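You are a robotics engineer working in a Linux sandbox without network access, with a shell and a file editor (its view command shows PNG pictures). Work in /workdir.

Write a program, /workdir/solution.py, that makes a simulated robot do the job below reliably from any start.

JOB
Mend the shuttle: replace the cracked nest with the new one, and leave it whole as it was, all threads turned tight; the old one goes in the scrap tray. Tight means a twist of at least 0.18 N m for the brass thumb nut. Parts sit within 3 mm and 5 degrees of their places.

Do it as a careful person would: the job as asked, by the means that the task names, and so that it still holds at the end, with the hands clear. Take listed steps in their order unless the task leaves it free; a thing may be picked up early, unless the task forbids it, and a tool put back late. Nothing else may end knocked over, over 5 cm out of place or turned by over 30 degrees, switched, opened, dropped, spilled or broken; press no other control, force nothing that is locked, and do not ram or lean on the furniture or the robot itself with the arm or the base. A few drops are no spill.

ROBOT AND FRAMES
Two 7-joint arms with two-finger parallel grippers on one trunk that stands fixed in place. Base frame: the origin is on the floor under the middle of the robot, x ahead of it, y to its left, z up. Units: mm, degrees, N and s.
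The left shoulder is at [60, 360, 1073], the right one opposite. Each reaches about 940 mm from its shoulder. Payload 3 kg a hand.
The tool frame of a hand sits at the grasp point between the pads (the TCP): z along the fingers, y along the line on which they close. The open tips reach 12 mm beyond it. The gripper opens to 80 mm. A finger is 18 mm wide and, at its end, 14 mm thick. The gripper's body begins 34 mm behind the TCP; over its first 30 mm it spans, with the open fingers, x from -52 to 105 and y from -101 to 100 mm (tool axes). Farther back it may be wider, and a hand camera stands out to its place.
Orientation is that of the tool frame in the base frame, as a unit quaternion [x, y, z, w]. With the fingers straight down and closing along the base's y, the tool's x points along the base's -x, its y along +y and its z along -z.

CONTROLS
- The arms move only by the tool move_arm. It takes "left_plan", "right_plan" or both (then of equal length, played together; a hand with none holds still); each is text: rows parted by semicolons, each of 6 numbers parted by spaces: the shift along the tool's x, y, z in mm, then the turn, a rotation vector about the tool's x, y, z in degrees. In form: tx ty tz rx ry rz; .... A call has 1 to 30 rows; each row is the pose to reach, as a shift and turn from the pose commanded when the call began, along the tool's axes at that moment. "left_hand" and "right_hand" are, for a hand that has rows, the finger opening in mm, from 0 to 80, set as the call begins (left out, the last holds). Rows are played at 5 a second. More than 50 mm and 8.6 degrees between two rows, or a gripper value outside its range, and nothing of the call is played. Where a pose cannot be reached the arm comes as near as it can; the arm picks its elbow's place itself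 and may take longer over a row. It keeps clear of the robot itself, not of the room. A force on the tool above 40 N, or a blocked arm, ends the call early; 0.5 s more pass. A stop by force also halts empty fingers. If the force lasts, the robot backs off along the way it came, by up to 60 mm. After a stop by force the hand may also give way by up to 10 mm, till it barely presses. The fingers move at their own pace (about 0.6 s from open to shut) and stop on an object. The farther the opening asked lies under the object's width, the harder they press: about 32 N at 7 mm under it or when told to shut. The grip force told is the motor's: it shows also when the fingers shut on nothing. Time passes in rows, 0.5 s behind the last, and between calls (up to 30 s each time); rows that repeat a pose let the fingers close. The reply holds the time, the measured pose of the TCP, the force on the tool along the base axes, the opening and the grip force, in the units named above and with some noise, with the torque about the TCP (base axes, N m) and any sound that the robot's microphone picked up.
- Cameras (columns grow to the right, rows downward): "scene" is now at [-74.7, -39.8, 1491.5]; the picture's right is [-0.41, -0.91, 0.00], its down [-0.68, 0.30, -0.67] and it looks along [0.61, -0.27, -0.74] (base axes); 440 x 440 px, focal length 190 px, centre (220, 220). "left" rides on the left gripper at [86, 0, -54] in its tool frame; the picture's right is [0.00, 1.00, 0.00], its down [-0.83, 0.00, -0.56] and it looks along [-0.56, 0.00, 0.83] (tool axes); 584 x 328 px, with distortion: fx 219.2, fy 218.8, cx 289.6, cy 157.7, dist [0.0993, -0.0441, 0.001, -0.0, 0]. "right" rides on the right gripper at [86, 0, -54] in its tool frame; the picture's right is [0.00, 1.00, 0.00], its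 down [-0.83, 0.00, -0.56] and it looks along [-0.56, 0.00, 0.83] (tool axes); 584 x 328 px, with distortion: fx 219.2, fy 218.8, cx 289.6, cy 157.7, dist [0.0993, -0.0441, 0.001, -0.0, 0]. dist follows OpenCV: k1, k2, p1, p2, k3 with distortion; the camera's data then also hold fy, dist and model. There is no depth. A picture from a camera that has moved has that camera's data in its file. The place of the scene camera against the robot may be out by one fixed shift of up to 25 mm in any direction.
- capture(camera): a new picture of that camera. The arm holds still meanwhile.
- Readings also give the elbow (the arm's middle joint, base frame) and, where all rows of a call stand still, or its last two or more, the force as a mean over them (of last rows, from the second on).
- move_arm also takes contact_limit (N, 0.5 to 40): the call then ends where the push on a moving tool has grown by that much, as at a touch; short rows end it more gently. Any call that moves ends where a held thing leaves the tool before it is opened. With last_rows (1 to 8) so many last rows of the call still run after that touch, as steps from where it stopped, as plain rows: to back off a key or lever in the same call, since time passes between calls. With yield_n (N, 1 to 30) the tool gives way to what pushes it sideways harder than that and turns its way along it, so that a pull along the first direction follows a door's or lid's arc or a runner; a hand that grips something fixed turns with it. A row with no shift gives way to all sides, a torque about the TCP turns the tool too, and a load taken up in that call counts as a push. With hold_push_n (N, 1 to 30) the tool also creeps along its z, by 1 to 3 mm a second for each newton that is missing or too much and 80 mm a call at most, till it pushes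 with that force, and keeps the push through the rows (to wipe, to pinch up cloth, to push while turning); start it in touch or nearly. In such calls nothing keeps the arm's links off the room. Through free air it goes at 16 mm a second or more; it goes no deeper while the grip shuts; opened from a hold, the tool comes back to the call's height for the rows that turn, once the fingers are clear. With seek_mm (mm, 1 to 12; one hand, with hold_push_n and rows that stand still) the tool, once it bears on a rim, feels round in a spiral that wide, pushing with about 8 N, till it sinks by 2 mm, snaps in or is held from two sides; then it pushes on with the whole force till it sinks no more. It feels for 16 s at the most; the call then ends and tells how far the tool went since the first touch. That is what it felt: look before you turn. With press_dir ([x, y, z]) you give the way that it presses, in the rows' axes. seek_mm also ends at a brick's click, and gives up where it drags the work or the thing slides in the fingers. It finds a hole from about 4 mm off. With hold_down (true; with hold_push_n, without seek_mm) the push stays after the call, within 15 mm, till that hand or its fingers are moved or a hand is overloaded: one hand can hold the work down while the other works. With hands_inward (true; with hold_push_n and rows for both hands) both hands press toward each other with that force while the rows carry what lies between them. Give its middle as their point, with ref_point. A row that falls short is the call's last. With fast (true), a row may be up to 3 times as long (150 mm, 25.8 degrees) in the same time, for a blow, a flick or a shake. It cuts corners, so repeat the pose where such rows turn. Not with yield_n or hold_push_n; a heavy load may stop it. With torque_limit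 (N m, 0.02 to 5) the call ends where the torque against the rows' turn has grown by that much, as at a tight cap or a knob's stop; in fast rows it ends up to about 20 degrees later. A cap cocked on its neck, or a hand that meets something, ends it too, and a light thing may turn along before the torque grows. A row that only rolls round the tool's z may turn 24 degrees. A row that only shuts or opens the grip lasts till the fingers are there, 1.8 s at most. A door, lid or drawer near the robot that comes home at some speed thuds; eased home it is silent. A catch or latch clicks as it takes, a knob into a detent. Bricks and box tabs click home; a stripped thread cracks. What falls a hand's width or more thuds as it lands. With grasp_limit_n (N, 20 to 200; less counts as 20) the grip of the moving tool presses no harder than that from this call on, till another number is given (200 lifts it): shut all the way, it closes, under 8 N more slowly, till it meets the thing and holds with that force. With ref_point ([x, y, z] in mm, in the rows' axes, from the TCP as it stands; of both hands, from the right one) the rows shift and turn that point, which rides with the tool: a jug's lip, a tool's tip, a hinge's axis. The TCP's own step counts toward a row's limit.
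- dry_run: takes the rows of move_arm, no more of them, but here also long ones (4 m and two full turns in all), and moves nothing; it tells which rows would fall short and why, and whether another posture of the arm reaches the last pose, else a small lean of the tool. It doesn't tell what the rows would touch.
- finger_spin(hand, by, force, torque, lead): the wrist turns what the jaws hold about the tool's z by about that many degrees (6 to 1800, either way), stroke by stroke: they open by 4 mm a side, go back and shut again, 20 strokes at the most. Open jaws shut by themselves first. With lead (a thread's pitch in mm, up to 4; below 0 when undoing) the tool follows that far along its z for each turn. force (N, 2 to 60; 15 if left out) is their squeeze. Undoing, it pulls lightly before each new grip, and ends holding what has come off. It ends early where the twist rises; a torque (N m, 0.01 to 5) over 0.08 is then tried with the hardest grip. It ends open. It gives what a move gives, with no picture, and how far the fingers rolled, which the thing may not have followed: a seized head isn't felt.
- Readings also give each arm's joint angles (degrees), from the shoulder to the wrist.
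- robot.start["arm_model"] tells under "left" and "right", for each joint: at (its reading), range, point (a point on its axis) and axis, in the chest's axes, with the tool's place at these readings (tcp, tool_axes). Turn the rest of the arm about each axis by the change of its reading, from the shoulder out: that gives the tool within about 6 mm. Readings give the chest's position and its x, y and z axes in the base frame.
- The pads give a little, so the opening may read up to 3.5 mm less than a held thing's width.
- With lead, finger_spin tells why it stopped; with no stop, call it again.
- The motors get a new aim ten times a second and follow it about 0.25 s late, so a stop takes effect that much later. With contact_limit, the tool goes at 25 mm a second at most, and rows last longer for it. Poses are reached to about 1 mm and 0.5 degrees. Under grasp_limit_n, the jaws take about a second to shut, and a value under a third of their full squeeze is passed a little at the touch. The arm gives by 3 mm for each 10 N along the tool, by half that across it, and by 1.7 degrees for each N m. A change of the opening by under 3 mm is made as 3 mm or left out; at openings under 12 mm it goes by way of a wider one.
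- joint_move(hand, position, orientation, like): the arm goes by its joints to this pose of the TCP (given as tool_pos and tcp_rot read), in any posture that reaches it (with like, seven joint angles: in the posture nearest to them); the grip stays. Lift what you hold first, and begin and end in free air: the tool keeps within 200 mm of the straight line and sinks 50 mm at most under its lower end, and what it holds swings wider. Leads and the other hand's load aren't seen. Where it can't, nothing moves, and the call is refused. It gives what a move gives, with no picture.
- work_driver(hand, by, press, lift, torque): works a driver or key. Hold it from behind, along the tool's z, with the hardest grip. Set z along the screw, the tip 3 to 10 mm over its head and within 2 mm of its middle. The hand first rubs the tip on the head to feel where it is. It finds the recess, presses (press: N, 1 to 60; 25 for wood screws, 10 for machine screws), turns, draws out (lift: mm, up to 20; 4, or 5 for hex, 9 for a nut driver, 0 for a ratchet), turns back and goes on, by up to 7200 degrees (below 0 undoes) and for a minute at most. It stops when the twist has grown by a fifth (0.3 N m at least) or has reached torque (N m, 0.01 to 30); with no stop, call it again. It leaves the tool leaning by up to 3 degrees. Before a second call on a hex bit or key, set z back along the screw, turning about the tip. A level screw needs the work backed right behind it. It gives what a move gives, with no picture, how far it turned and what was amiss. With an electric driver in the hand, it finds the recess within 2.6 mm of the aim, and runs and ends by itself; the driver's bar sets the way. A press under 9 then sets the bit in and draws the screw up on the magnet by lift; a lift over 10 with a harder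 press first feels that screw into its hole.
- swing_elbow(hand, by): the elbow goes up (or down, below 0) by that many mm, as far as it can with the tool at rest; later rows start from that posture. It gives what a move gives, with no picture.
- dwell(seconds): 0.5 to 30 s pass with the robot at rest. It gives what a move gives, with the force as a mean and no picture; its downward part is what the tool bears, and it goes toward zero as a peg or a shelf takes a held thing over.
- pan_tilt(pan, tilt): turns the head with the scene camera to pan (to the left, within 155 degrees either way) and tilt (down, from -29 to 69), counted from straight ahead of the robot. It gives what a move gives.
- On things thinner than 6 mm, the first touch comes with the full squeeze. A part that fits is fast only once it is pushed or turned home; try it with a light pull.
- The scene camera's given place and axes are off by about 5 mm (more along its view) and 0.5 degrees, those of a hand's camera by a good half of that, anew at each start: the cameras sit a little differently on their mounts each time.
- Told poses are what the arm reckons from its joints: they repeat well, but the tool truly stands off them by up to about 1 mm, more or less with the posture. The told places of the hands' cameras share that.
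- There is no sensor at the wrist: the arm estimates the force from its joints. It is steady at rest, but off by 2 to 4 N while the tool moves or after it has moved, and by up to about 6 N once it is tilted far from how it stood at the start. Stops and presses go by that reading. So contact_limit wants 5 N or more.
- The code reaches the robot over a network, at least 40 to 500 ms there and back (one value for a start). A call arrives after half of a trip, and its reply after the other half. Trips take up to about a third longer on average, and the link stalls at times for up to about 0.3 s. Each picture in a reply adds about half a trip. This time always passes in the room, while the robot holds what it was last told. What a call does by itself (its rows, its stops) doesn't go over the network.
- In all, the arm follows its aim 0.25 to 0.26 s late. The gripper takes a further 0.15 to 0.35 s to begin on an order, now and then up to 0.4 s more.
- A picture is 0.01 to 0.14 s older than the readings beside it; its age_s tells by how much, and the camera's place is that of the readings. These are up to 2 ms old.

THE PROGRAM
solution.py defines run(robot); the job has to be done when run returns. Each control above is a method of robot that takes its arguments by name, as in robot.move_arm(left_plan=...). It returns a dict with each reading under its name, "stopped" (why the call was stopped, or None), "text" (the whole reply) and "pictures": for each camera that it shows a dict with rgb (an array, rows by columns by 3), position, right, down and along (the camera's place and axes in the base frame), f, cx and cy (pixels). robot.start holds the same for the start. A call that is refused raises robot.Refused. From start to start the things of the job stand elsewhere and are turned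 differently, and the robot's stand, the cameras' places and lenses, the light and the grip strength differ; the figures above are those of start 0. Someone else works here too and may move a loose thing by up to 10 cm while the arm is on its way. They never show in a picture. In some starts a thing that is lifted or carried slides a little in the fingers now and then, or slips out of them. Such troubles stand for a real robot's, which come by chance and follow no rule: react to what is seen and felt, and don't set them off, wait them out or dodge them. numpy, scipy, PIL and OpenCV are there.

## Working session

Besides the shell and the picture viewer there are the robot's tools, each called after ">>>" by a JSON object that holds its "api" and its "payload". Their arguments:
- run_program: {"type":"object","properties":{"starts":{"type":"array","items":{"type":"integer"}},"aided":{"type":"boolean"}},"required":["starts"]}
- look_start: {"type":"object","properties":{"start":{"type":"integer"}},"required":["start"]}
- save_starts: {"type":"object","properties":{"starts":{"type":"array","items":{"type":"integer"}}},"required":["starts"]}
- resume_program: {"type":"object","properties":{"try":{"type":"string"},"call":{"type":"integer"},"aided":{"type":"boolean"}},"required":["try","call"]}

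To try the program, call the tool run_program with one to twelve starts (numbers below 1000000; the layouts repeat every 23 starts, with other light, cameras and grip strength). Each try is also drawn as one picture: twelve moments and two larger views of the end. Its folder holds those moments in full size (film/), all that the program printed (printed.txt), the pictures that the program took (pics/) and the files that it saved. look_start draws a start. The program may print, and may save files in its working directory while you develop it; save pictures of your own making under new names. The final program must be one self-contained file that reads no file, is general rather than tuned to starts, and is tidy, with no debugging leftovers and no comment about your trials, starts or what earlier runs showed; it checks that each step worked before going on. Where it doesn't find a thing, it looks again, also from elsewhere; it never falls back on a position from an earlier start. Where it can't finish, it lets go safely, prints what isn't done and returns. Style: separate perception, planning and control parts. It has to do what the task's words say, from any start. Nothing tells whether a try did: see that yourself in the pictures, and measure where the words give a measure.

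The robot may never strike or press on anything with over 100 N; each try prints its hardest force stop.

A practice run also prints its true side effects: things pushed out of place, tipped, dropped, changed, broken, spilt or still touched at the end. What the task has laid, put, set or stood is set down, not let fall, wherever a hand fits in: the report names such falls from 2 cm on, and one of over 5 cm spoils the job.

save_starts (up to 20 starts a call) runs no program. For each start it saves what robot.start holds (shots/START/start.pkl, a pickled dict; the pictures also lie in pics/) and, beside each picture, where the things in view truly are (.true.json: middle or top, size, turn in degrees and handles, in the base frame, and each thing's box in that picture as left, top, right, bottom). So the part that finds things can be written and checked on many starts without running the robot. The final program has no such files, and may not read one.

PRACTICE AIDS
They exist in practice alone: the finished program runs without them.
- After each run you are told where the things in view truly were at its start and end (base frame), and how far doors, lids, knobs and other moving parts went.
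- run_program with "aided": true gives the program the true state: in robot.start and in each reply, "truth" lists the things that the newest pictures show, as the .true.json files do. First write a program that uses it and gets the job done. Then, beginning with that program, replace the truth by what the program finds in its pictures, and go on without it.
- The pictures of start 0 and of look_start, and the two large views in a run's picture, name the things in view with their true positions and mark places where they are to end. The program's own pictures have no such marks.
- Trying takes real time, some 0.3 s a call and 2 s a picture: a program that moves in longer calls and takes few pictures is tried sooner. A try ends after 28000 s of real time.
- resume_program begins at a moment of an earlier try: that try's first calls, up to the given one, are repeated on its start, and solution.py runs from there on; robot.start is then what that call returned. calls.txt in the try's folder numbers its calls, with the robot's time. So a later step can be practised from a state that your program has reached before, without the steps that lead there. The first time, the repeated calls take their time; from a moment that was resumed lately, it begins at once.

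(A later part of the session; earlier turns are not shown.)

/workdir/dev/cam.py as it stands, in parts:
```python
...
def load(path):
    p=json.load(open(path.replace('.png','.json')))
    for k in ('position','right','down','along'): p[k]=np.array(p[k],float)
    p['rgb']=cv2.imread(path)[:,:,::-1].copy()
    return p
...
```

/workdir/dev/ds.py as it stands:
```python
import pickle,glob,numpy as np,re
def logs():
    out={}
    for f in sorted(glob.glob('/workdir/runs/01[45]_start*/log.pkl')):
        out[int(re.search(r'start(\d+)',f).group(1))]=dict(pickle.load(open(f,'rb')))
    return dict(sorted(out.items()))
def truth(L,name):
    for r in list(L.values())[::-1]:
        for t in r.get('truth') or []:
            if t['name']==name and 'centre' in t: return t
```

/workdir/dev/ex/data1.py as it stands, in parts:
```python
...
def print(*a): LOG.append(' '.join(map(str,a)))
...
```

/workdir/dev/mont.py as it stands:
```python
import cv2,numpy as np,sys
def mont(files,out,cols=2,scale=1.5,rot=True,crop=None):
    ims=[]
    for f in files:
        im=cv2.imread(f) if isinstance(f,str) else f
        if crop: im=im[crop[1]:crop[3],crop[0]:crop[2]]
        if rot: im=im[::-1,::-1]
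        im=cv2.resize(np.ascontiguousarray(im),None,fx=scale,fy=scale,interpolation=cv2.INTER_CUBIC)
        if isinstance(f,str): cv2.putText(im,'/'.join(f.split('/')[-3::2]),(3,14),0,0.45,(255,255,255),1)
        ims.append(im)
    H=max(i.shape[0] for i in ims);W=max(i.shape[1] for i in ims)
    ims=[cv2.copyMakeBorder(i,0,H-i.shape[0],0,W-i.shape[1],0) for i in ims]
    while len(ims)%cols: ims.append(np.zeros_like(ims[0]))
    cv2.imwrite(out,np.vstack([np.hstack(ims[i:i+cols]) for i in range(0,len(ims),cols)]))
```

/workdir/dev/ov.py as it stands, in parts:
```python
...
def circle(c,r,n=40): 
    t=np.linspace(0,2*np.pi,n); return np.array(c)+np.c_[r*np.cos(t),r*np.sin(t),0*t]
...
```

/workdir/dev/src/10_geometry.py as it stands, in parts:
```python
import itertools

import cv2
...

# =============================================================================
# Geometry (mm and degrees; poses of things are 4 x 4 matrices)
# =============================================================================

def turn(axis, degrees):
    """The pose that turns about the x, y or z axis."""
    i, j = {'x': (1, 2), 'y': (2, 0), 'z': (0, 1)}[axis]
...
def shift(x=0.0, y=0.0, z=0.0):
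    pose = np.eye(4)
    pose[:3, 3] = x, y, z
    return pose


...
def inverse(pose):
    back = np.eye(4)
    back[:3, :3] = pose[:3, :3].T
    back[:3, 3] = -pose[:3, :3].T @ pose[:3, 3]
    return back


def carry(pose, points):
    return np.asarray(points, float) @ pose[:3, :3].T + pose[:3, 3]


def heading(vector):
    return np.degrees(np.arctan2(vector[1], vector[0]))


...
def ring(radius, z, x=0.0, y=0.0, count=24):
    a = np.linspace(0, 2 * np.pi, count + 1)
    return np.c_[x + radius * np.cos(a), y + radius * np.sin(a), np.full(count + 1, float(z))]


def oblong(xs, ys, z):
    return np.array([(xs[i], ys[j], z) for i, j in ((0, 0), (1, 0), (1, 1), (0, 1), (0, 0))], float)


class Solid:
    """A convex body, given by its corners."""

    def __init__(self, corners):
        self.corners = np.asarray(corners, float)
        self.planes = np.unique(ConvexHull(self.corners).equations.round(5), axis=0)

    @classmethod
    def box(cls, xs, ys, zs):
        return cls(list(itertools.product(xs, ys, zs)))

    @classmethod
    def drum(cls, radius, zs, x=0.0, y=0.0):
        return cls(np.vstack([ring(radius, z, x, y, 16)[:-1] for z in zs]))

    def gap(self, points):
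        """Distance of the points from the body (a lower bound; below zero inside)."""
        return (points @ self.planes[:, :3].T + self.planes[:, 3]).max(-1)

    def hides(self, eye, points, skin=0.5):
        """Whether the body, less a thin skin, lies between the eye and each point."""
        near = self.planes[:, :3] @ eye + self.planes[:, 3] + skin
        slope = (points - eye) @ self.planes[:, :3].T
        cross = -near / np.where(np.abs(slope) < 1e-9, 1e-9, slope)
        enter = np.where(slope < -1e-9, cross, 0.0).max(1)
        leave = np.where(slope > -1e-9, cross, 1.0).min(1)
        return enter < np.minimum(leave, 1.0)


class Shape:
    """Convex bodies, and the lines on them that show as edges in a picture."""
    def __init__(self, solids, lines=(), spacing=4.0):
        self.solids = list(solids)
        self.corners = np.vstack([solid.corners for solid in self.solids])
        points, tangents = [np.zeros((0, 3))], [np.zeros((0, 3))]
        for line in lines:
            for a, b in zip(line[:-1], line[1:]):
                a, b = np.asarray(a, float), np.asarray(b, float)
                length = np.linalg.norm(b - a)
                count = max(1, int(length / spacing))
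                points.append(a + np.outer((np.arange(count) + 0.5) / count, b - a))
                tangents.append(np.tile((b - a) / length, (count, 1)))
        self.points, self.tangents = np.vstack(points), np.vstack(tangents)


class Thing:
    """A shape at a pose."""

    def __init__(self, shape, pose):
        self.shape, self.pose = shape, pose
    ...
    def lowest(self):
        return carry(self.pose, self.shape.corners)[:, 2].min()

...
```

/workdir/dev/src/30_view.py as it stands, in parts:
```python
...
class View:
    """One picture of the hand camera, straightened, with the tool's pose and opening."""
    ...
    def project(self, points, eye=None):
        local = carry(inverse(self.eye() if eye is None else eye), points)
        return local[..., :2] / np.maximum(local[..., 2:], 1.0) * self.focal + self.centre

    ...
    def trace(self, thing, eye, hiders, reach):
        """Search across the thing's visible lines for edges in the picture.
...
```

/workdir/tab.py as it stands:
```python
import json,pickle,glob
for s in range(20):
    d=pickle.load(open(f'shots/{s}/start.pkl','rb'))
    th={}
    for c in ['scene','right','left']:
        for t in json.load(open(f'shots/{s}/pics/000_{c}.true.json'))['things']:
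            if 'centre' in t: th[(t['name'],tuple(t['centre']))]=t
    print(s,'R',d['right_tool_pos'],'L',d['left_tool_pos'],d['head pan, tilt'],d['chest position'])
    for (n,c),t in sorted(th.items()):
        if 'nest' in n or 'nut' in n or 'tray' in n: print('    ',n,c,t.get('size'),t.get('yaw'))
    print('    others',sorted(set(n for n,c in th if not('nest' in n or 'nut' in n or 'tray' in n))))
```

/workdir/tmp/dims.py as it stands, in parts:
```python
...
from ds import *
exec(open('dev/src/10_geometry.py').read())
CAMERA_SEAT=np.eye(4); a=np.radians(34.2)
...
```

View /workdir/tmp/m0.png

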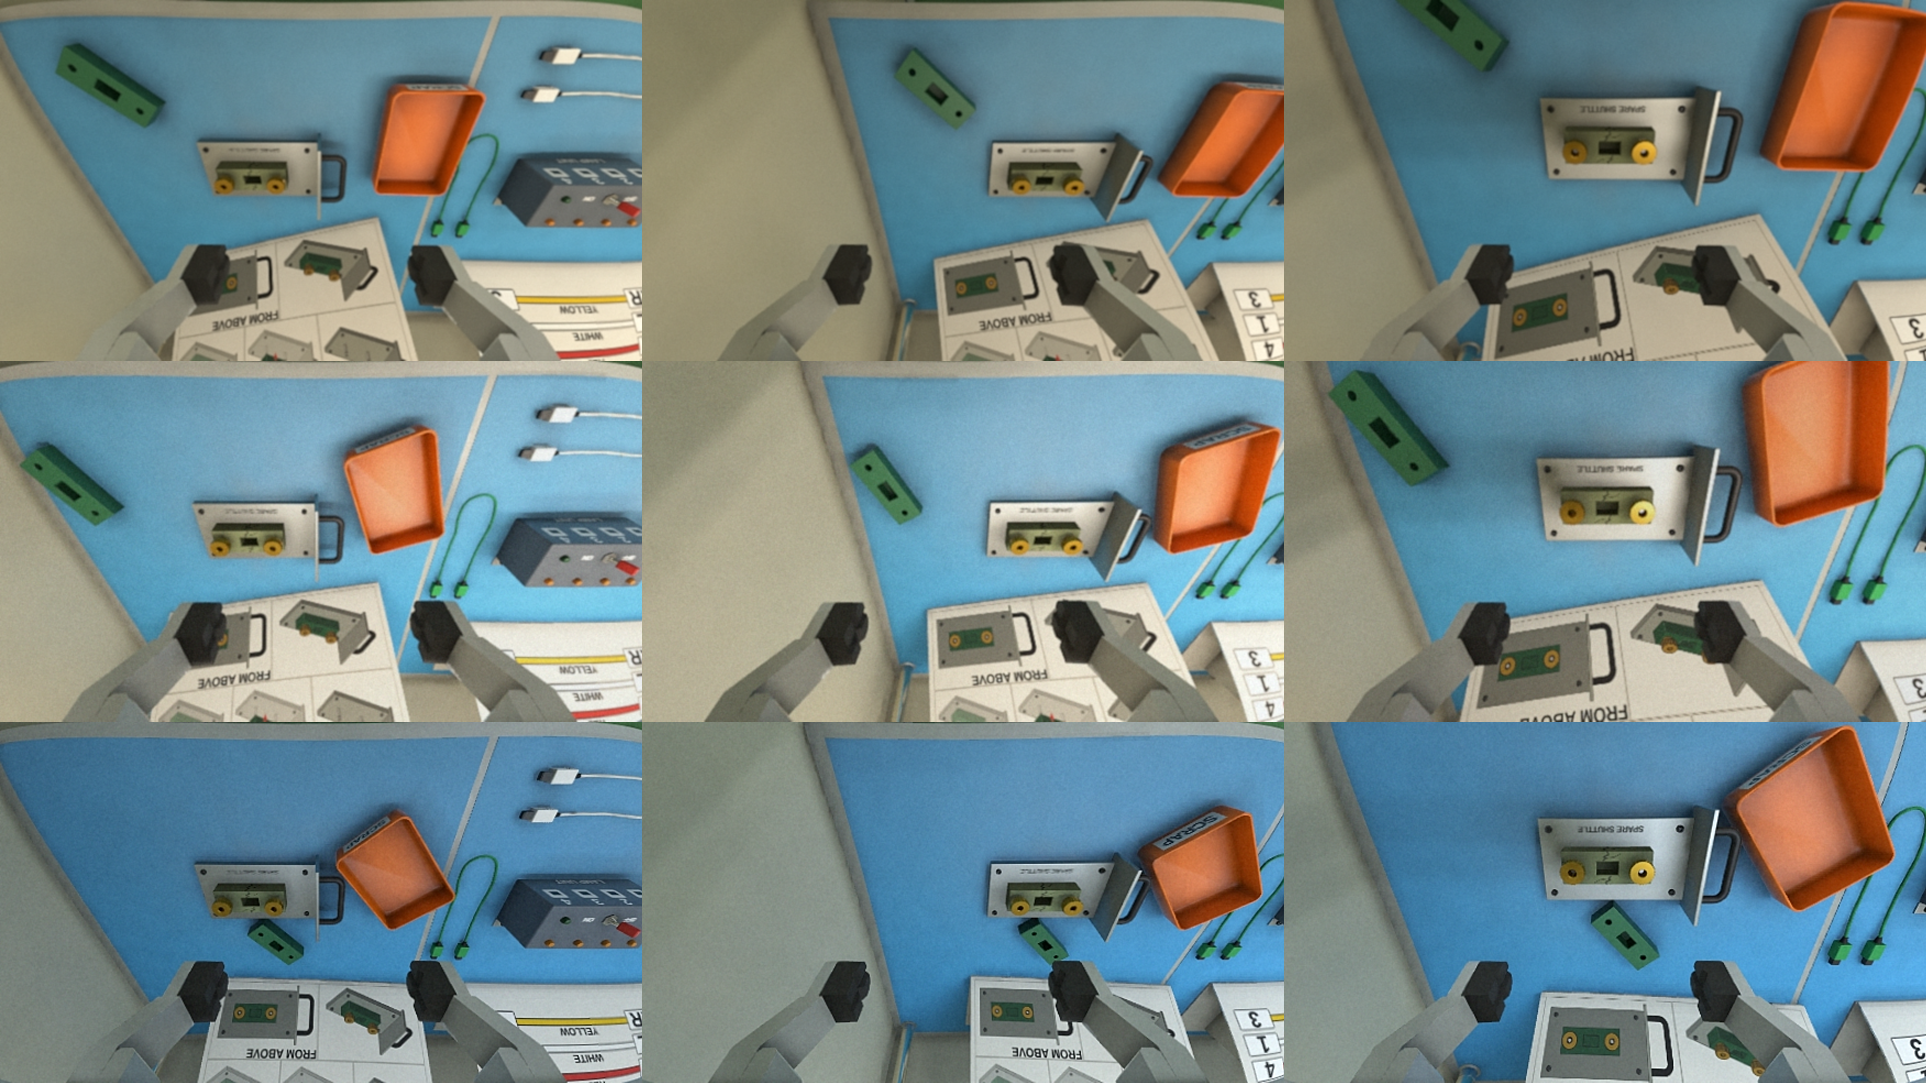

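```bash
cd /workdir && python3 tab.py | grep -E "^[0-9]|new nest|tray" | paste -s | sed 's/\t\([0-9]* R\)/\n\1/g' | sed 's/\[104.0, 40.0, 24.0\]//; s/\[110.0, 160.0, 40.0\]//; s/\[[-0-9., ]*\] \[[-0-9., ]*\]\t/\t/' | tr -s ' \t' ' '; ls shots/0 shots/0/pics; ls runs; python3 - <<'E'
import sys; sys.path.insert(0,'dev')
from ds import *
L=logs()[0]
print(L['start'].keys()); print(L['start']['text'][:1500]); 
import json
print(json.dumps(L['s3']['truth'])[:2500])
print({k:v for k,v in L['s3']['pictures']['right'].items() if k!='rgb'})
print(L['start']['arm_model']['right'])
E
```

```text
0 R [453.4, -441.3, 1067.5] L [483.0, 44.1, 984.2] new nest (642.0, -404.0, 732.0) 47.0 scrap tray (716.0, 1.0, 740.0) -91.0
1 R [511.4, -356.6, 992.9] L [481.1, 65.2, 1009.2] new nest (824.0, -380.0, 732.0) 61.0 scrap tray (695.0, -41.0, 740.0) -89.0
2 R [421.3, -304.8, 1070.5] L [408.0, 45.7, 1068.6] new nest (692.0, -368.0, 732.0) -85.0
3 R [504.5, -374.0, 1058.1] L [554.7, -16.7, 981.0] new nest (650.0, -316.0, 732.0) 109.0 scrap tray (715.0, -65.0, 740.0) -85.0
4 R [432.1, -328.1, 1069.9] L [407.7, 48.2, 1050.4] new nest (864.0, -220.0, 732.0) -114.0 scrap tray (672.0, -58.0, 740.0) -81.0
5 R [412.0, -379.7, 987.4] L [478.8, 77.1, 990.0] new nest (743.0, -422.0, 732.0) 33.0 scrap tray (682.0, -30.0, 740.0) -103.0
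6 R [503.5, -463.3, 1086.1] L [407.5, 51.4, 1051.0] new nest (661.0, -352.0, 732.0) 17.0
7 R [458.8, -303.4, 1028.6] L [485.4, 11.9, 1069.4] new nest (760.0, -374.0, 732.0) -178.0 scrap tray (735.0, -14.0, 740.0) -103.0
8 R [500.9, -431.2, 1023.7] L [409.3, 32.2, 1075.9] new nest (661.0, -398.0, 732.0) -57.0
9 R [427.7, -429.6, 985.1] L [482.4, 47.1, 1030.4] new nest (694.0, -470.0, 732.0) 29.0 scrap tray (703.0, -32.0, 740.0) -70.0
10 R [384.0, -349.3, 1048.0] L [640.6, 29.2, 1077.1] new nest (657.0, -432.0, 732.0) -16.0 scrap tray (813.0, -40.0, 740.0) -112.0
11 R [567.4, -408.8, 1010.2] L [481.6, 62.9, 1010.9] new nest (696.0, -390.0, 732.0) 49.0 scrap tray (796.0, -29.0, 740.0) -115.0
12 R [391.1, -338.4, 1040.8] L [594.2, 36.7, 1028.9] new nest (684.0, -404.0, 732.0) 154.0 scrap tray (845.0, -47.0, 740.0) -101.0
13 R [494.8, -443.7, 996.2] L [638.3, 33.0, 986.9] new nest (691.0, -343.0, 732.0) 171.0 scrap tray (655.0, -38.0, 740.0) -86.0
14 R [515.9, -347.2, 983.0] L [483.1, 45.4, 1035.3] new nest (644.0, -236.0, 732.0) 57.0 scrap tray (783.0, -3.0, 740.0) -84.0
15 R [458.2, -305.5, 999.5] L [479.4, 74.1, 1001.3] new nest (878.0, -218.0, 732.0) 40.0 scrap tray (732.0, -29.0, 740.0) -52.0
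16 R [407.1, -362.7, 1059.7] L [574.5, 6.7, 989.1] new nest (709.0, -411.0, 732.0) 169.0 scrap tray (700.0, -30.0, 740.0) -71.0
17 R [417.9, -372.8, 1031.3] L [662.2, 119.1, 1011.1] new nest (900.0, -343.0, 732.0) -128.0 scrap tray (678.0, -37.0, 740.0) -69.0
18 R [460.9, -400.6, 1022.0] L [628.9, 15.8, 1041.6] new nest (658.0, -394.0, 732.0) 20.0 scrap tray (712.0, -42.0, 740.0) -94.0
19 R [519.1, -434.7, 1054.9] L [681.5, 156.1, 1067.2] new nest (653.0, -299.0, 732.0) -91.0 scrap tray (713.0, -6.0, 740.0) -100.0
shots/0:
pics
start.pkl

shots/0/pics:
000_left.json
000_left.png
000_left.true.json
000_right.json
000_right.png
000_right.true.json
000_scene.json
000_scene.png
000_scene.true.json
002_start1
003_start0
004_start0
005_start0
006_start0
007_start0
008_start0
009_start0
010_start0
011_start0
012_start0
013_start0
014_start1
014_start4
015_start0
015_start10
015_start11
015_start12
015_start15
015_start17
015_start19
015_start3
015_start6
015_start9
dict_keys(['stopped', 'text', 'time', 'left_tool_pos', 'left_tcp_rot', 'left_contact_force', 'left_torque', 'left_width', 'left_grasp_force', 'left_joint angles', 'left_elbow', 'right_tool_pos', 'right_tcp_rot', 'right_contact_force', 'right_torque', 'right_width', 'right_grasp_force', 'right_joint angles', 'right_elbow', 'chest position', 'chest axes', 'head pan, tilt', 'truth', 'pictures', 'arm_model'])
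time: 0.0
left_tool_pos: [483.0, 44.1, 984.2]
left_tcp_rot: [0.0, 1.0, 0.0, 0.0]
left_contact_force: [0.0, 0.0, 0.0]
left_torque: [0.0, 0.0, 0.0]
left_width: 80.1
left_grasp_force: 0.2
left_joint angles: [28.9, 2.9, 7.9, 128.8, -0.5, 48.4, 37.1]
left_elbow: [139.9, 302.9, 1385.1]
right_tool_pos: [453.4, -441.3, 1067.5]
right_tcp_rot: [0.0, 1.0, 0.0, 0.0]
right_contact_force: [0.0, 0.0, 0.0]
right_torque: [0.0, 0.0, 0.0]
right_width: 80.1
right_grasp_force: 0.1
right_joint angles: [-12.4, -25.3, 0.7, 145.1, 0.3, 60.2, -12.0]
right_elbow: [0.9, -345.9, 1394.2]
chest position: [0.1, 0.2, 1073.0]
chest axes: [[1.0, 0.0, 0.0], [0.0, 1.0, 0.0], [0.0, 0.0, 1.0]]
head pan, tilt: [-24.0, 48.1]
[{"name": "new nest", "centre": [642.0, -404.0, 732.0], "size": [104.0, 40.0, 24.0], "yaw": 47.0, "tilt": 0, "foot_top_z": [720.0, 744.0]}, {"name": "brass thumb nut", "centre": [770.0, -207.0, 765.0], "size": [28.0, 28.0, 18.0], "yaw": -90.0, "tilt": 0, "foot_top_z": [756.0, 774.0]}, {"name": "brass thumb nut", "centre": [770.0, -283.0, 765.0], "size": [28.0, 28.0, 18.0], "yaw": -90.0, "tilt": 0, "foot_top_z": [756.0, 774.0]}, {"name": "cracked nest", "centre": [770.0, -245.0, 744.0], "size": [104.0, 40.0, 24.0], "yaw": -90.0, "tilt": 0, "foot_top_z": [732.0, 756.0]}, {"name": "scrap tray", "top": [716.0, 1.0, 724.0], "size": [104.0, 154.0], "yaw": -91.0}, {"name": "leaflet", "centre": [1034.0, -202.0, 853.0], "size": [420.0, 193.0, 265.0], "yaw": -72.0, "tilt": 0, "foot_top_z": [720.0, 985.0]}, {"name": "scrap tray", "centre": [716.0, 1.0, 740.0], "size": [110.0, 160.0, 40.0], "yaw": -91.0, "tilt": 0, "foot_top_z": [720.0, 760.0]}, {"name": "white test lead", "centre": [628.0, 259.0, 722.0], "corners": [[642.0, 332.0, 722.0], [609.0, 332.0, 722.0], [605.0, 168.0, 726.0], [651.0, 168.0, 726.0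]], "top_z": 726.0}, {"name": "white plug", "centre": [605.0, 142.0, 726.0], "size": [16.0, 13.0, 38.0], "yaw": 180.0, "tilt": 90, "foot_top_z": [720.0, 733.0]}, {"name": "white plug", "centre": [651.0, 142.0, 726.0], "size": [16.0, 13.0, 38.0], "yaw": -180.0, "tilt": 90, "foot_top_z": [720.0, 733.0]}, {"name": "green test lead", "centre": [791.0, 106.0, 722.0], "corners": [[882.0, 129.0, 726.0], [718.0, 120.0, 722.0], [718.0, 87.0, 722.0], [882.0, 83.0, 726.0]], "top_z": 726.0}, {"name": "green plug", "centre": [908.0, 83.0, 726.0], "size": [16.0, 13.0, 38.0], "yaw": -90.0, "tilt": 90, "foot_top_z": [720.0, 733.0]}]
{'position': array([ 683.8, -251.6, 1019.3]), 'right': array([-1.1e-03,  1.0e+00,  3.0e-04]), 'down': array([9.120e-01, 9.000e-04, 4.101e-01]), 'along': array([ 4.101e-01,  7.000e-04, -9.120e-01]), 'f': 219.2, 'cx': 289.6, 'cy': 157.7, 'fy': 218.8, 'dist': array([ 0.0993, -0.0441,  0.001 , -0.    ,  0.    ]), 'model': 'radial', 'age_s': 0.023}
{'at': [-12.42, -25.31, 0.7, 145.12, 0.33, 60.17, -11.99], 'range': [[-164.0, 164.0], [-99.0, 99.0], [-164.0, 164.0], [6.0, 174.0], [-164.0, 164.0], [-33.0, 179.0], [-209.0, 119.0]], 'point': [[60.0, -360.0, 0.0], [60.0, -360.0, 0.0], [-71.9, -330.9, 285.7], [1.1, -346.0, 320.9], [367.3, -423.0, 201.6], [367.3, -423.0, 201.6], [453.4, -441.3, 94.6]], 'axis': [[0.0, 0.0, 1.0], [0.2151, 0.9766, 0.0], [-0.4175, 0.0919, 0.904], [0.2042, 0.9789, -0.0053], [0.8489, -0.1797, -0.4971], [0.207, 0.9783, -0.0002], [0.0002, -0.0003, -1.0]], 'slides': [False, False, False, False, False, False, False], 'tcp': [453.5, -441.3, -5.4], 'tool_axes': [[-1.0, -0.0007, -0.0002], [-0.0007, 1.0, -0.0003], [0.0002, -0.0003, -1.0]]}
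```

```bash
cd /workdir && ls runs/*/pics | grep -c left; for d in runs/*; do echo $d $(ls $d/pics | grep -c 'left.png') $(ls $d/pics | grep -c 'right.png') $(ls $d/pics | grep -c 'scene.png'); done; ls runs/007_start0 runs/007_start0/film
```

```text
56
runs/002_start1 1 1 1
runs/003_start0 1 15 1
runs/004_start0 1 13 1
runs/005_start0 1 21 4
runs/006_start0 0 10 0
runs/007_start0 1 32 1
runs/008_start0 0 10 0
runs/009_start0 0 10 0
runs/010_start0 0 14 0
runs/011_start0 0 20 0
runs/012_start0 0 19 0
runs/013_start0 11 1 7
runs/014_start1 1 13 1
runs/014_start4 1 13 1
runs/015_start0 1 13 1
runs/015_start10 1 13 1
runs/015_start11 1 13 1
runs/015_start12 1 13 1
runs/015_start15 1 13 1
runs/015_start17 1 13 1
runs/015_start19 1 13 1
runs/015_start3 1 13 1
runs/015_start6 1 13 1
runs/015_start9 1 13 1
runs/007_start0:
calls.txt
film
film.png
pics
printed.txt
solution.py

runs/007_start0/film:
00_0s.png
01_17s.png
02_31s.png
03_52s.png
04_71s.png
05_84s.png
06_102s.png
07_117s.png
08_139s.png
09_165s.png
10_185s.png
11_212s.png
```

```bash
cd /workdir && ls runs/013_start0/pics; cat runs/013_start0/calls.txt | cut -c1-200; sed -n '/def run/,$p' runs/013_start0/solution.py; python3 - <<'E'
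import sys,glob; sys.path.insert(0,'dev')
from mont import mont
mont(sorted(glob.glob('runs/013_start0/pics/*left.png'))[1:10],'tmp/m0.png',cols=3,scale=1.1,rot=False)
E
```

```text
000_left.json
000_left.png
000_right.json
000_right.png
000_scene.json
000_scene.png
006_left.json
006_left.png
008_left.json
008_left.png
009_scene.json
009_scene.png
011_left.json
011_left.png
012_scene.json
012_scene.png
014_left.json
014_left.png
015_scene.json
015_scene.png
017_left.json
017_left.png
018_scene.json
018_scene.png
021_left.json
021_left.png
022_scene.json
022_scene.png
024_left.json
024_left.png
025_scene.json
025_scene.png
029_left.json
029_left.png
031_left.json
031_left.png
034_left.json
034_left.png
1 1.8 s move_arm
2 4.5 s move_arm
3 6.0 s joint_move
4 9.2 s move_arm
5 9.3 s capture
6 10.1 s move_arm
7 10.2 s capture
8 10.2 s capture
9 12.1 s move_arm
10 12.1 s capture
11 12.2 s capture
12 14.0 s move_arm
13 14.1 s capture
14 14.3 s capture
15 16.2 s move_arm
16 16.2 s capture
17 16.3 s capture
18 21.6 s move_arm
19 21.7 s capture
20 21.8 s capture
21 23.7 s move_arm
22 23.7 s capture
23 23.9 s capture
24 29.1 s move_arm
25 30.4 s move_arm
26 30.5 s capture
27 32.1 s move_arm
28 32.2 s capture
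29 36.0 s move_arm
30 36.0 s capture
def run(robot):
    a=Arm(robot,'right'); l=Arm(robot,'left'); k=Kin(robot.start,'right')
    l.go([560,250,1050]); a.last=l.last
    a.go([620,-150,930],down_rot(0)); a.show()
    q,e=ik(k,a.pos,a.rot,a.last['right_joint angles'],-10)
    a.last=robot.joint_move(hand='right',position=list(a.pos),orientation=list(a.rot.as_quat()),like=list(q)); l.last=a.last
    l.look([620,-150,1000],330,-90,-56)
    for y in (0,45,90,135,-45,-90):
        a.go([620,-150,930],down_rot(y),width=80 if y!=-90 else 30); a.show(); l.cap(); robot.capture(camera='scene')
    a.go([620,-150,930],down_rot(90),width=80); l.last=a.last
    l.look([620,-150,960],190,-90,-56)
    a.go([620,-150,930],down_rot(90),width=28,extra=4); l.cap()
    a.go([620,-150,930],down_rot(0),width=28,extra=4); l.cap()
```

View /workdir/tmp/m0.png

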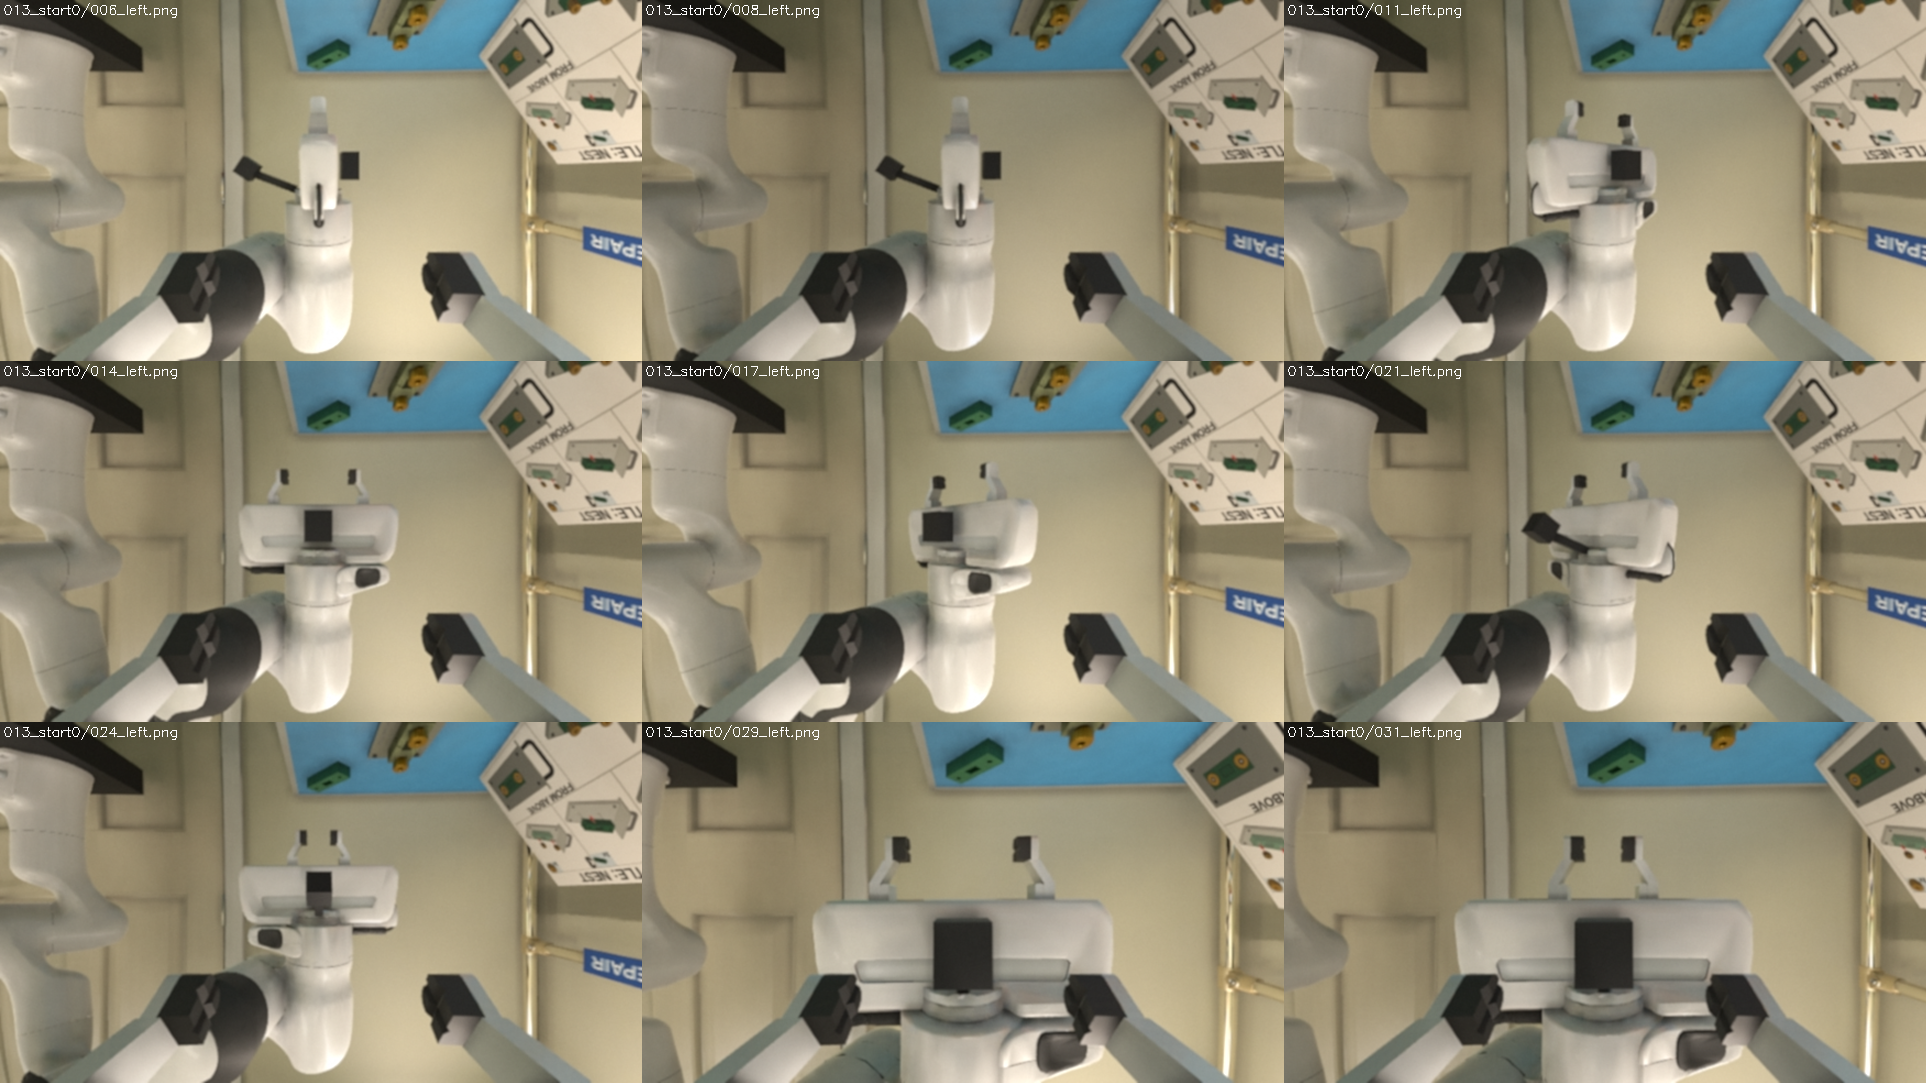

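```bash
cd /workdir && cat > tmp/grid.py <<'E'
import json,cv2,numpy as np,sys
sys.path.insert(0,'dev')
from mont import mont
def grid(n,ax,rng,S):
    j=json.load(open(f'runs/013_start0/pics/{n}_left.json')); im=cv2.imread(f'runs/013_start0/pics/{n}_left.png')
    R=np.c_[j['right'],j['down'],j['along']]; K=np.array([[j['f'],0,j['cx']],[0,j['fy'],j['cy']],[0,0,1]])
    a=np.arange(*rng,1/S); z=np.arange(30,-260,-1/S)[::-1]
    A,Z=np.meshgrid(a,z); P=np.dstack([620+A,np.full(A.shape,-150.),930-Z]).reshape(-1,3)
    L=(P-j['position'])@R
    px=cv2.projectPoints(L,np.zeros(3),np.zeros(3),K,np.array(j['dist']))[0].reshape(A.shape+(2,)).astype(np.float32)
    o=cv2.remap(im,px,None,cv2.INTER_CUBIC)
    for v in range(-140,141,20):
        u=int((v-rng[0])*S); cv2.line(o,(u,0),(u,o.shape[0]),(0,0,255),1); cv2.putText(o,str(v),(u,12),0,.4,(0,0,0),1)
    for v in range(-260,31,20):
        u=int((v-z[0])*S); cv2.line(o,(0,u),(o.shape[1],u),(0,0,255),1); cv2.putText(o,str(v),(0,u),0,.4,(0,0,0),1)
    return o
mont([grid('008',0,(-140,140),3),grid('014',0,(-140,140),3)],'tmp/m0.png',scale=1,rot=False)
E
python3 tmp/grid.py
```

```text
(no output)
```

View /workdir/tmp/m0.png

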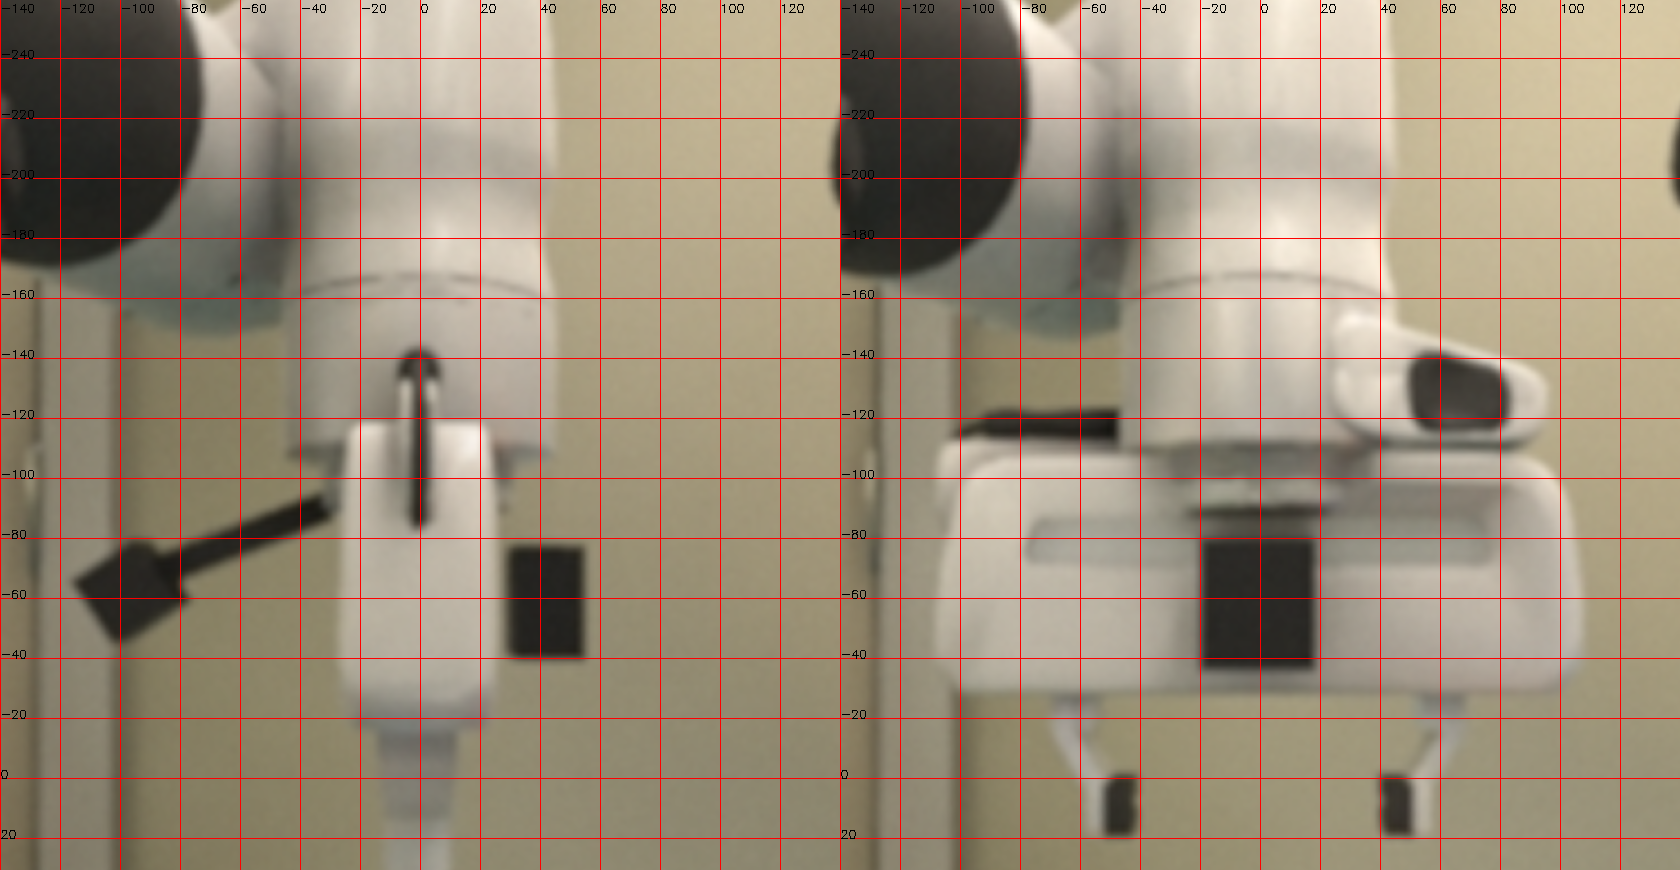

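```bash
cd /workdir && python3 - <<'E'
s=open('dev/src/10_geometry.py').read()
s=s.replace('''class Solid:
    """A convex body, given by its corners."""
''','''def tool_pose(at, yaw=0.0, lean=0.0, roll=0.0):
    """The tool pointing down, turned about the vertical, then about its own y and x."""
    return shift(*at) @ turn('z', yaw) @ turn('y', 180 + lean) @ turn('x', roll)


def tool_angles(pose):
    """Yaw, lean and roll of a tool pose; the yaw counts through the range of the wrist without a jump."""
    yaw = (heading(-pose[:, 0]) - LOWEST_YAW) % 360 + LOWEST_YAW
    return np.array([yaw, np.degrees(np.arcsin(pose[2, 0].clip(-1, 1))), heading(-pose[2, 2:0:-1])])


def angle_between(a, b):
    return np.degrees(np.arccos(np.clip((np.trace(a[:3, :3].T @ b[:3, :3]) - 1) / 2, -1, 1)))


def glide(start, end, step=45.0, swing=8.0):
    """Evenly spaced tool poses from the start (left out) to the end."""
    a, b = (np.r_[pose[:3, 3], tool_angles(pose)] for pose in (start, end))
    count = int(np.ceil(max(np.linalg.norm(b[:3] - a[:3]) / step, np.abs(b - a)[3:].sum() / swing, 1)))
    return [tool_pose(c[:3], *c[3:]) for c in np.linspace(a, b, count + 1)[1:]]


class Solid:
    """A convex body, given by its corners."""
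''')
s=s.replace('''    def gap(self, points):
        """Distance of the points from the body''','''    def surface(self, spacing):
        """Points all over the body's faces."""
        points = [self.corners]
        for a, b, c in self.corners[ConvexHull(self.corners).simplices]:
            count = int(np.linalg.norm([a - b, b - c, c - a], axis=1).max() / spacing) + 1
            points.append([a + ((b - a) * i + (c - a) * j) / count
                           for i in range(count + 1) for j in range(count + 1 - i)])
        points = np.vstack(points)
        kept = np.unique(np.round(points / spacing), axis=0, return_index=True)[1]
        return np.vstack([self.corners, points[kept]])

    def gap(self, points):
        """Distance of the points from the body''')
s=s.replace('''        self.points, self.tangents = np.vstack(points), np.vstack(tangents)
''','''        self.points, self.tangents = np.vstack(points), np.vstack(tangents)

    @functools.cached_property
    def surface(self):
        return np.vstack([solid.surface(min(max(np.ptp(solid.corners, axis=0).min() / 4, 6), 18))
                          for solid in self.solids])
''')
s=s.replace("import itertools\n","import functools\nimport itertools\n")
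s=s.replace('''# =============================================================================

def turn(''','''# =============================================================================

LOWEST_YAW = -135.0


def turn(''')
open('dev/src/10_geometry.py','w').write(s)
E
cat > dev/src/20_shapes.py <<'E'


# =============================================================================
# What is known beforehand: the shapes of the hand and of the parts
# =============================================================================

# The hand, in the tool's frame. A finger's own y starts at its pad.
CAMERA_SEAT = shift(86.4, 0, -54.2) @ turn('y', -34.2) @ turn('z', 90)
FINGER = Shape([Solid.box((-9, 9), (-1, 14), (-6, 12)),
                Solid([(x, y, z) for x in (-10, 10) for y, z in ((6, -6), (15, -6), (14, -24), (25, -24))]),
                Solid.box((-11, 11), (8, 26), (-36, -22))])
FINGER_MARKS = Shape([Solid.box((-1, 1), (15, 17), (-36, -34))],
                     [[(8.9, 1.5, 9.5), (8.9, 12.5, 9.5)], [(8.9, 9.3, -5), (8.9, 9.3, 9)],
                      [(8.9, 14.2, -5), (8.9, 14.2, 9)], [(7.5, 7.9, -5.9), (-7.5, 7.9, -5.9)],
                      [(-8.9, 1, -5.3), (-8.9, 6.5, -5.3)]], spacing=1.6)
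PALM = Shape([Solid([(side * x, y, z) for side in (-1, 1) for y in (-101, 101)
                     for x, z in ((19, -34), (27, -55), (32, -125))]),
              Solid.box((-53, -25), (-18, 18), (-85, -44)),
              Solid([(x, y, z) for y in (-17, 17) for x, z in ((97, -46), (115, -70), (92, -87), (30, -97), (74, -60))]),
              Solid.drum(47, (-290, -105)),
              Solid.drum(24, (-160, -110), -50, -50)])
OPEN = 80.0

# Colours as ranges of hue and a least strength, with the blue mat as the reference.
MAT_CHROMA = np.array([-0.48, -0.30])
HUES = {'mat': (190, 235, 0.27), 'green': (130, 185, 0.22), 'olive': (80, 130, 0.12),
        'brass': (62, 115, 0.45), 'orange': (10, 62, 0.25)}
MAT_RIM = 10.0

# The thumb nut, from the middle of its head; the collar is below.
NUT = Shape([Solid.drum(13.7, (-5.7, 5.7)), Solid.drum(8.5, (-11.8, -5))],
            [ring(13.2, 6.1), ring(4.5, 5.8, count=10), ring(13.0, -5.8),
             ring(8.5, -12, count=16), ring(4.5, -12, count=10)])
NUT_DROP, NUT_WIDTH, PITCH = 12.0, 27.0, 1.25

# The nest, from its middle: two stud holes, and a pocket on top.
STUDS = (-38.0, 38.0)
NEST = Shape([Solid.box((-52, 52), (-20, 20), (-11.8, 11.8))],
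             [oblong((-51.7, 51.7), (-19.9, 19.9), z) for z in (-11.8, 11.7)]
             + [[(x, y, -11), (x, y, 11)] for x in (-51.7, 51.7) for y in (-19.9, 19.9)]
             + [oblong((-12.9, 12.9), (-7.9, 7.9), 11.7)]
             + [ring(4.6, z, x, count=10) for x in STUDS for z in (-11.8, 11.7)])
NEST_DROP, NEST_WIDTH = 12.0, 40.0

# The tray, from the middle of its underside.
TRAY_FLOOR, TRAY_INSIDE = 4.0, np.array([77.0, 52.0])
TRAY = Shape([Solid.box((-78, 78), (-53, 53), (0, TRAY_FLOOR))]
             + [Solid.box((-77, 77), (side * 52, side * 55), (0, 40)) for side in (-1, 1)]
             + [Solid.box((side * 77, side * 80), (-52, 52), (0, 40)) for side in (-1, 1)],
             [[(-68, side * 55, z), (68, side * 55, z)] for side in (-1, 1) for z in (0.5, 40)]
             + [[(side * 80, -43, z), (side * 80, 43, z)] for side in (-1, 1) for z in (0.5, 40)])

# The shuttle, from the bench under the middle of its nest; x points to its end wall and handle.
PLATE_TOP, STUD_TOP = 12.0, 45.0
SHUTTLE = Shape([Solid.box((-79, 100), (-51, 51), (0, PLATE_TOP - 0.2)),
                 Solid.box((100, 105), (-63, 63), (0, 58)),
                 Solid.box((104, 146), (-48, 48), (22, 36))]
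                + [Solid.drum(4, (PLATE_TOP - 1, STUD_TOP), x) for x in STUDS],
                [[(100, 51.3, 12), (-79.3, 51.3, 12), (-79.3, -51.3, 12), (100, -51.3, 12)],
                 [(100, -62.9, 58), (100, 62.9, 58)]]
                + [ring(4.6, 13.6, x, y, 10) for x in (-68, 84) for y in (-40, 40)])
NEST_SEAT = shift(z=PLATE_TOP + NEST_DROP)
NUT_SEATS = [shift(x, 0, PLATE_TOP + 2 * NEST_DROP + NUT_DROP) for x in STUDS]


class Kind:
    """A kind of loose part: its shape, its colour, and the ways in which it can lie on a level top."""

    def __init__(self, shape, colour, rests, yaws):
        self.shape, self.colour = shape, colour
        self.rests = [shift(z=-Thing(shape, rest).lowest()) @ rest for rest in rests]
        self.yaws = yaws


NUT_KIND = Kind(NUT, 'brass', [turn('x', tilt) for tilt in (0, 180, 90, 49)], range(0, 360, 30))
NEW_KIND = Kind(NEST, 'green', [turn('x', tilt) for tilt in (0, 180, 90, -90)], range(0, 180, 15))
OLD_KIND = Kind(NEST, 'olive', [turn('x', tilt) for tilt in (0, 180, 90, -90)], range(0, 180, 15))
TRAY_KIND = Kind(TRAY, 'orange', [np.eye(4)], range(0, 180, 15))
NUTS = ('first nut', 'second nut')
KINDS = {'tray': TRAY_KIND, 'old nest': OLD_KIND, 'new nest': NEW_KIND, **dict.fromkeys(NUTS, NUT_KIND)}


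def fingers_at(opening, shape=FINGER):
    """Both fingers in the tool's frame."""
    return [Thing(shape, np.diag([1.0, side, 1.0, 1.0]) @ shift(y=opening / 2)) for side in (1, -1)]
E
cat > dev/load.py <<'E'
import sys,glob,pickle,time
sys.path.insert(0,'/workdir/dev')
for _f in sorted(glob.glob('/workdir/dev/src/*.py')): exec(compile(open(_f).read(),_f,'exec'))
from ds import logs,truth
from mont import mont
np.set_printoptions(precision=2,suppress=True,linewidth=220)
def told(p):
    T=np.eye(4); R=np.c_[p['right'],p['down'],p['along']]; U,_,V=np.linalg.svd(R); T[:3,:3]=U@V; T[:3,3]=p['position']; return T
OPENS={'nut90':44,'nut0':44,'new':64,'shut':0}
def views(L,cam,tags):
    return [View(L[t]['pictures']['right'],told(L[t]['pictures']['right'])@inverse(CAMERA_SEAT),OPENS.get(t,80),cam) for t in tags]
def draw(v,things,center=None,half=(130,90),S=3,reach=1.5):
    im=cv2.resize((255*(v.rgb[:,:,::-1]/255)**.8).astype(np.uint8),None,fx=S,fy=S,interpolation=cv2.INTER_CUBIC)
    for th in things:
        idx,n,e,c=v.trace(th,v.eye(),[o for o in things if o is not th]+v.fingers,reach); px=v.project(carry(th.pose,th.shape.points[idx]))
        for p,q,w in zip(px,e,c):
            cv2.circle(im,tuple(np.round((p+.5)*S-.5).astype(int)),1,(255,0,255) if w>.3 and np.linalg.norm(p-q)<.7 else (0,0,255) if w>.3 else (255,255,0),-1)
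    if center is not None:
        u,w=(v.project(np.array(center,float))*S).clip(-500,2500).astype(int); im=cv2.copyMakeBorder(im,2000,2000,2000,2000,0)
        im=im[w+2000-half[1]*S:w+2000+half[1]*S,u+2000-half[0]*S:u+2000+half[0]*S]
    return np.ascontiguousarray(im[::-1,::-1])
E
cat > tmp/t1.py <<'E'
exec(open('dev/load.py').read())
for a in ([10,20,5],[200,-30,-8],[-120,45,0]):
    print(tool_angles(tool_pose([0,0,0],*a)))
print(tool_pose([1,2,3]), tool_pose([0,0,0],0,20)@[86,0,-54,1])
print([len(s.surface) for s in (PALM,FINGER,NUT,NEST)])
print([r[2,3] for r in NUT_KIND.rests])
E
python3 tmp/t1.py
```

```text
[10. 20.  5.]
[200. -30.  -8.]
[-120.   45.   -0.]
[[-1.  0.  0.  1.]
 [ 0.  1.  0.  2.]
 [-0.  0. -1.  3.]
 [ 0.  0.  0.  1.]] [-62.34   0.    80.16   1.  ]
[1088, 184, 148, 418]
[np.float64(11.8), np.float64(5.700000000000002), np.float64(13.7), np.float64(14.156527973981548)]
```

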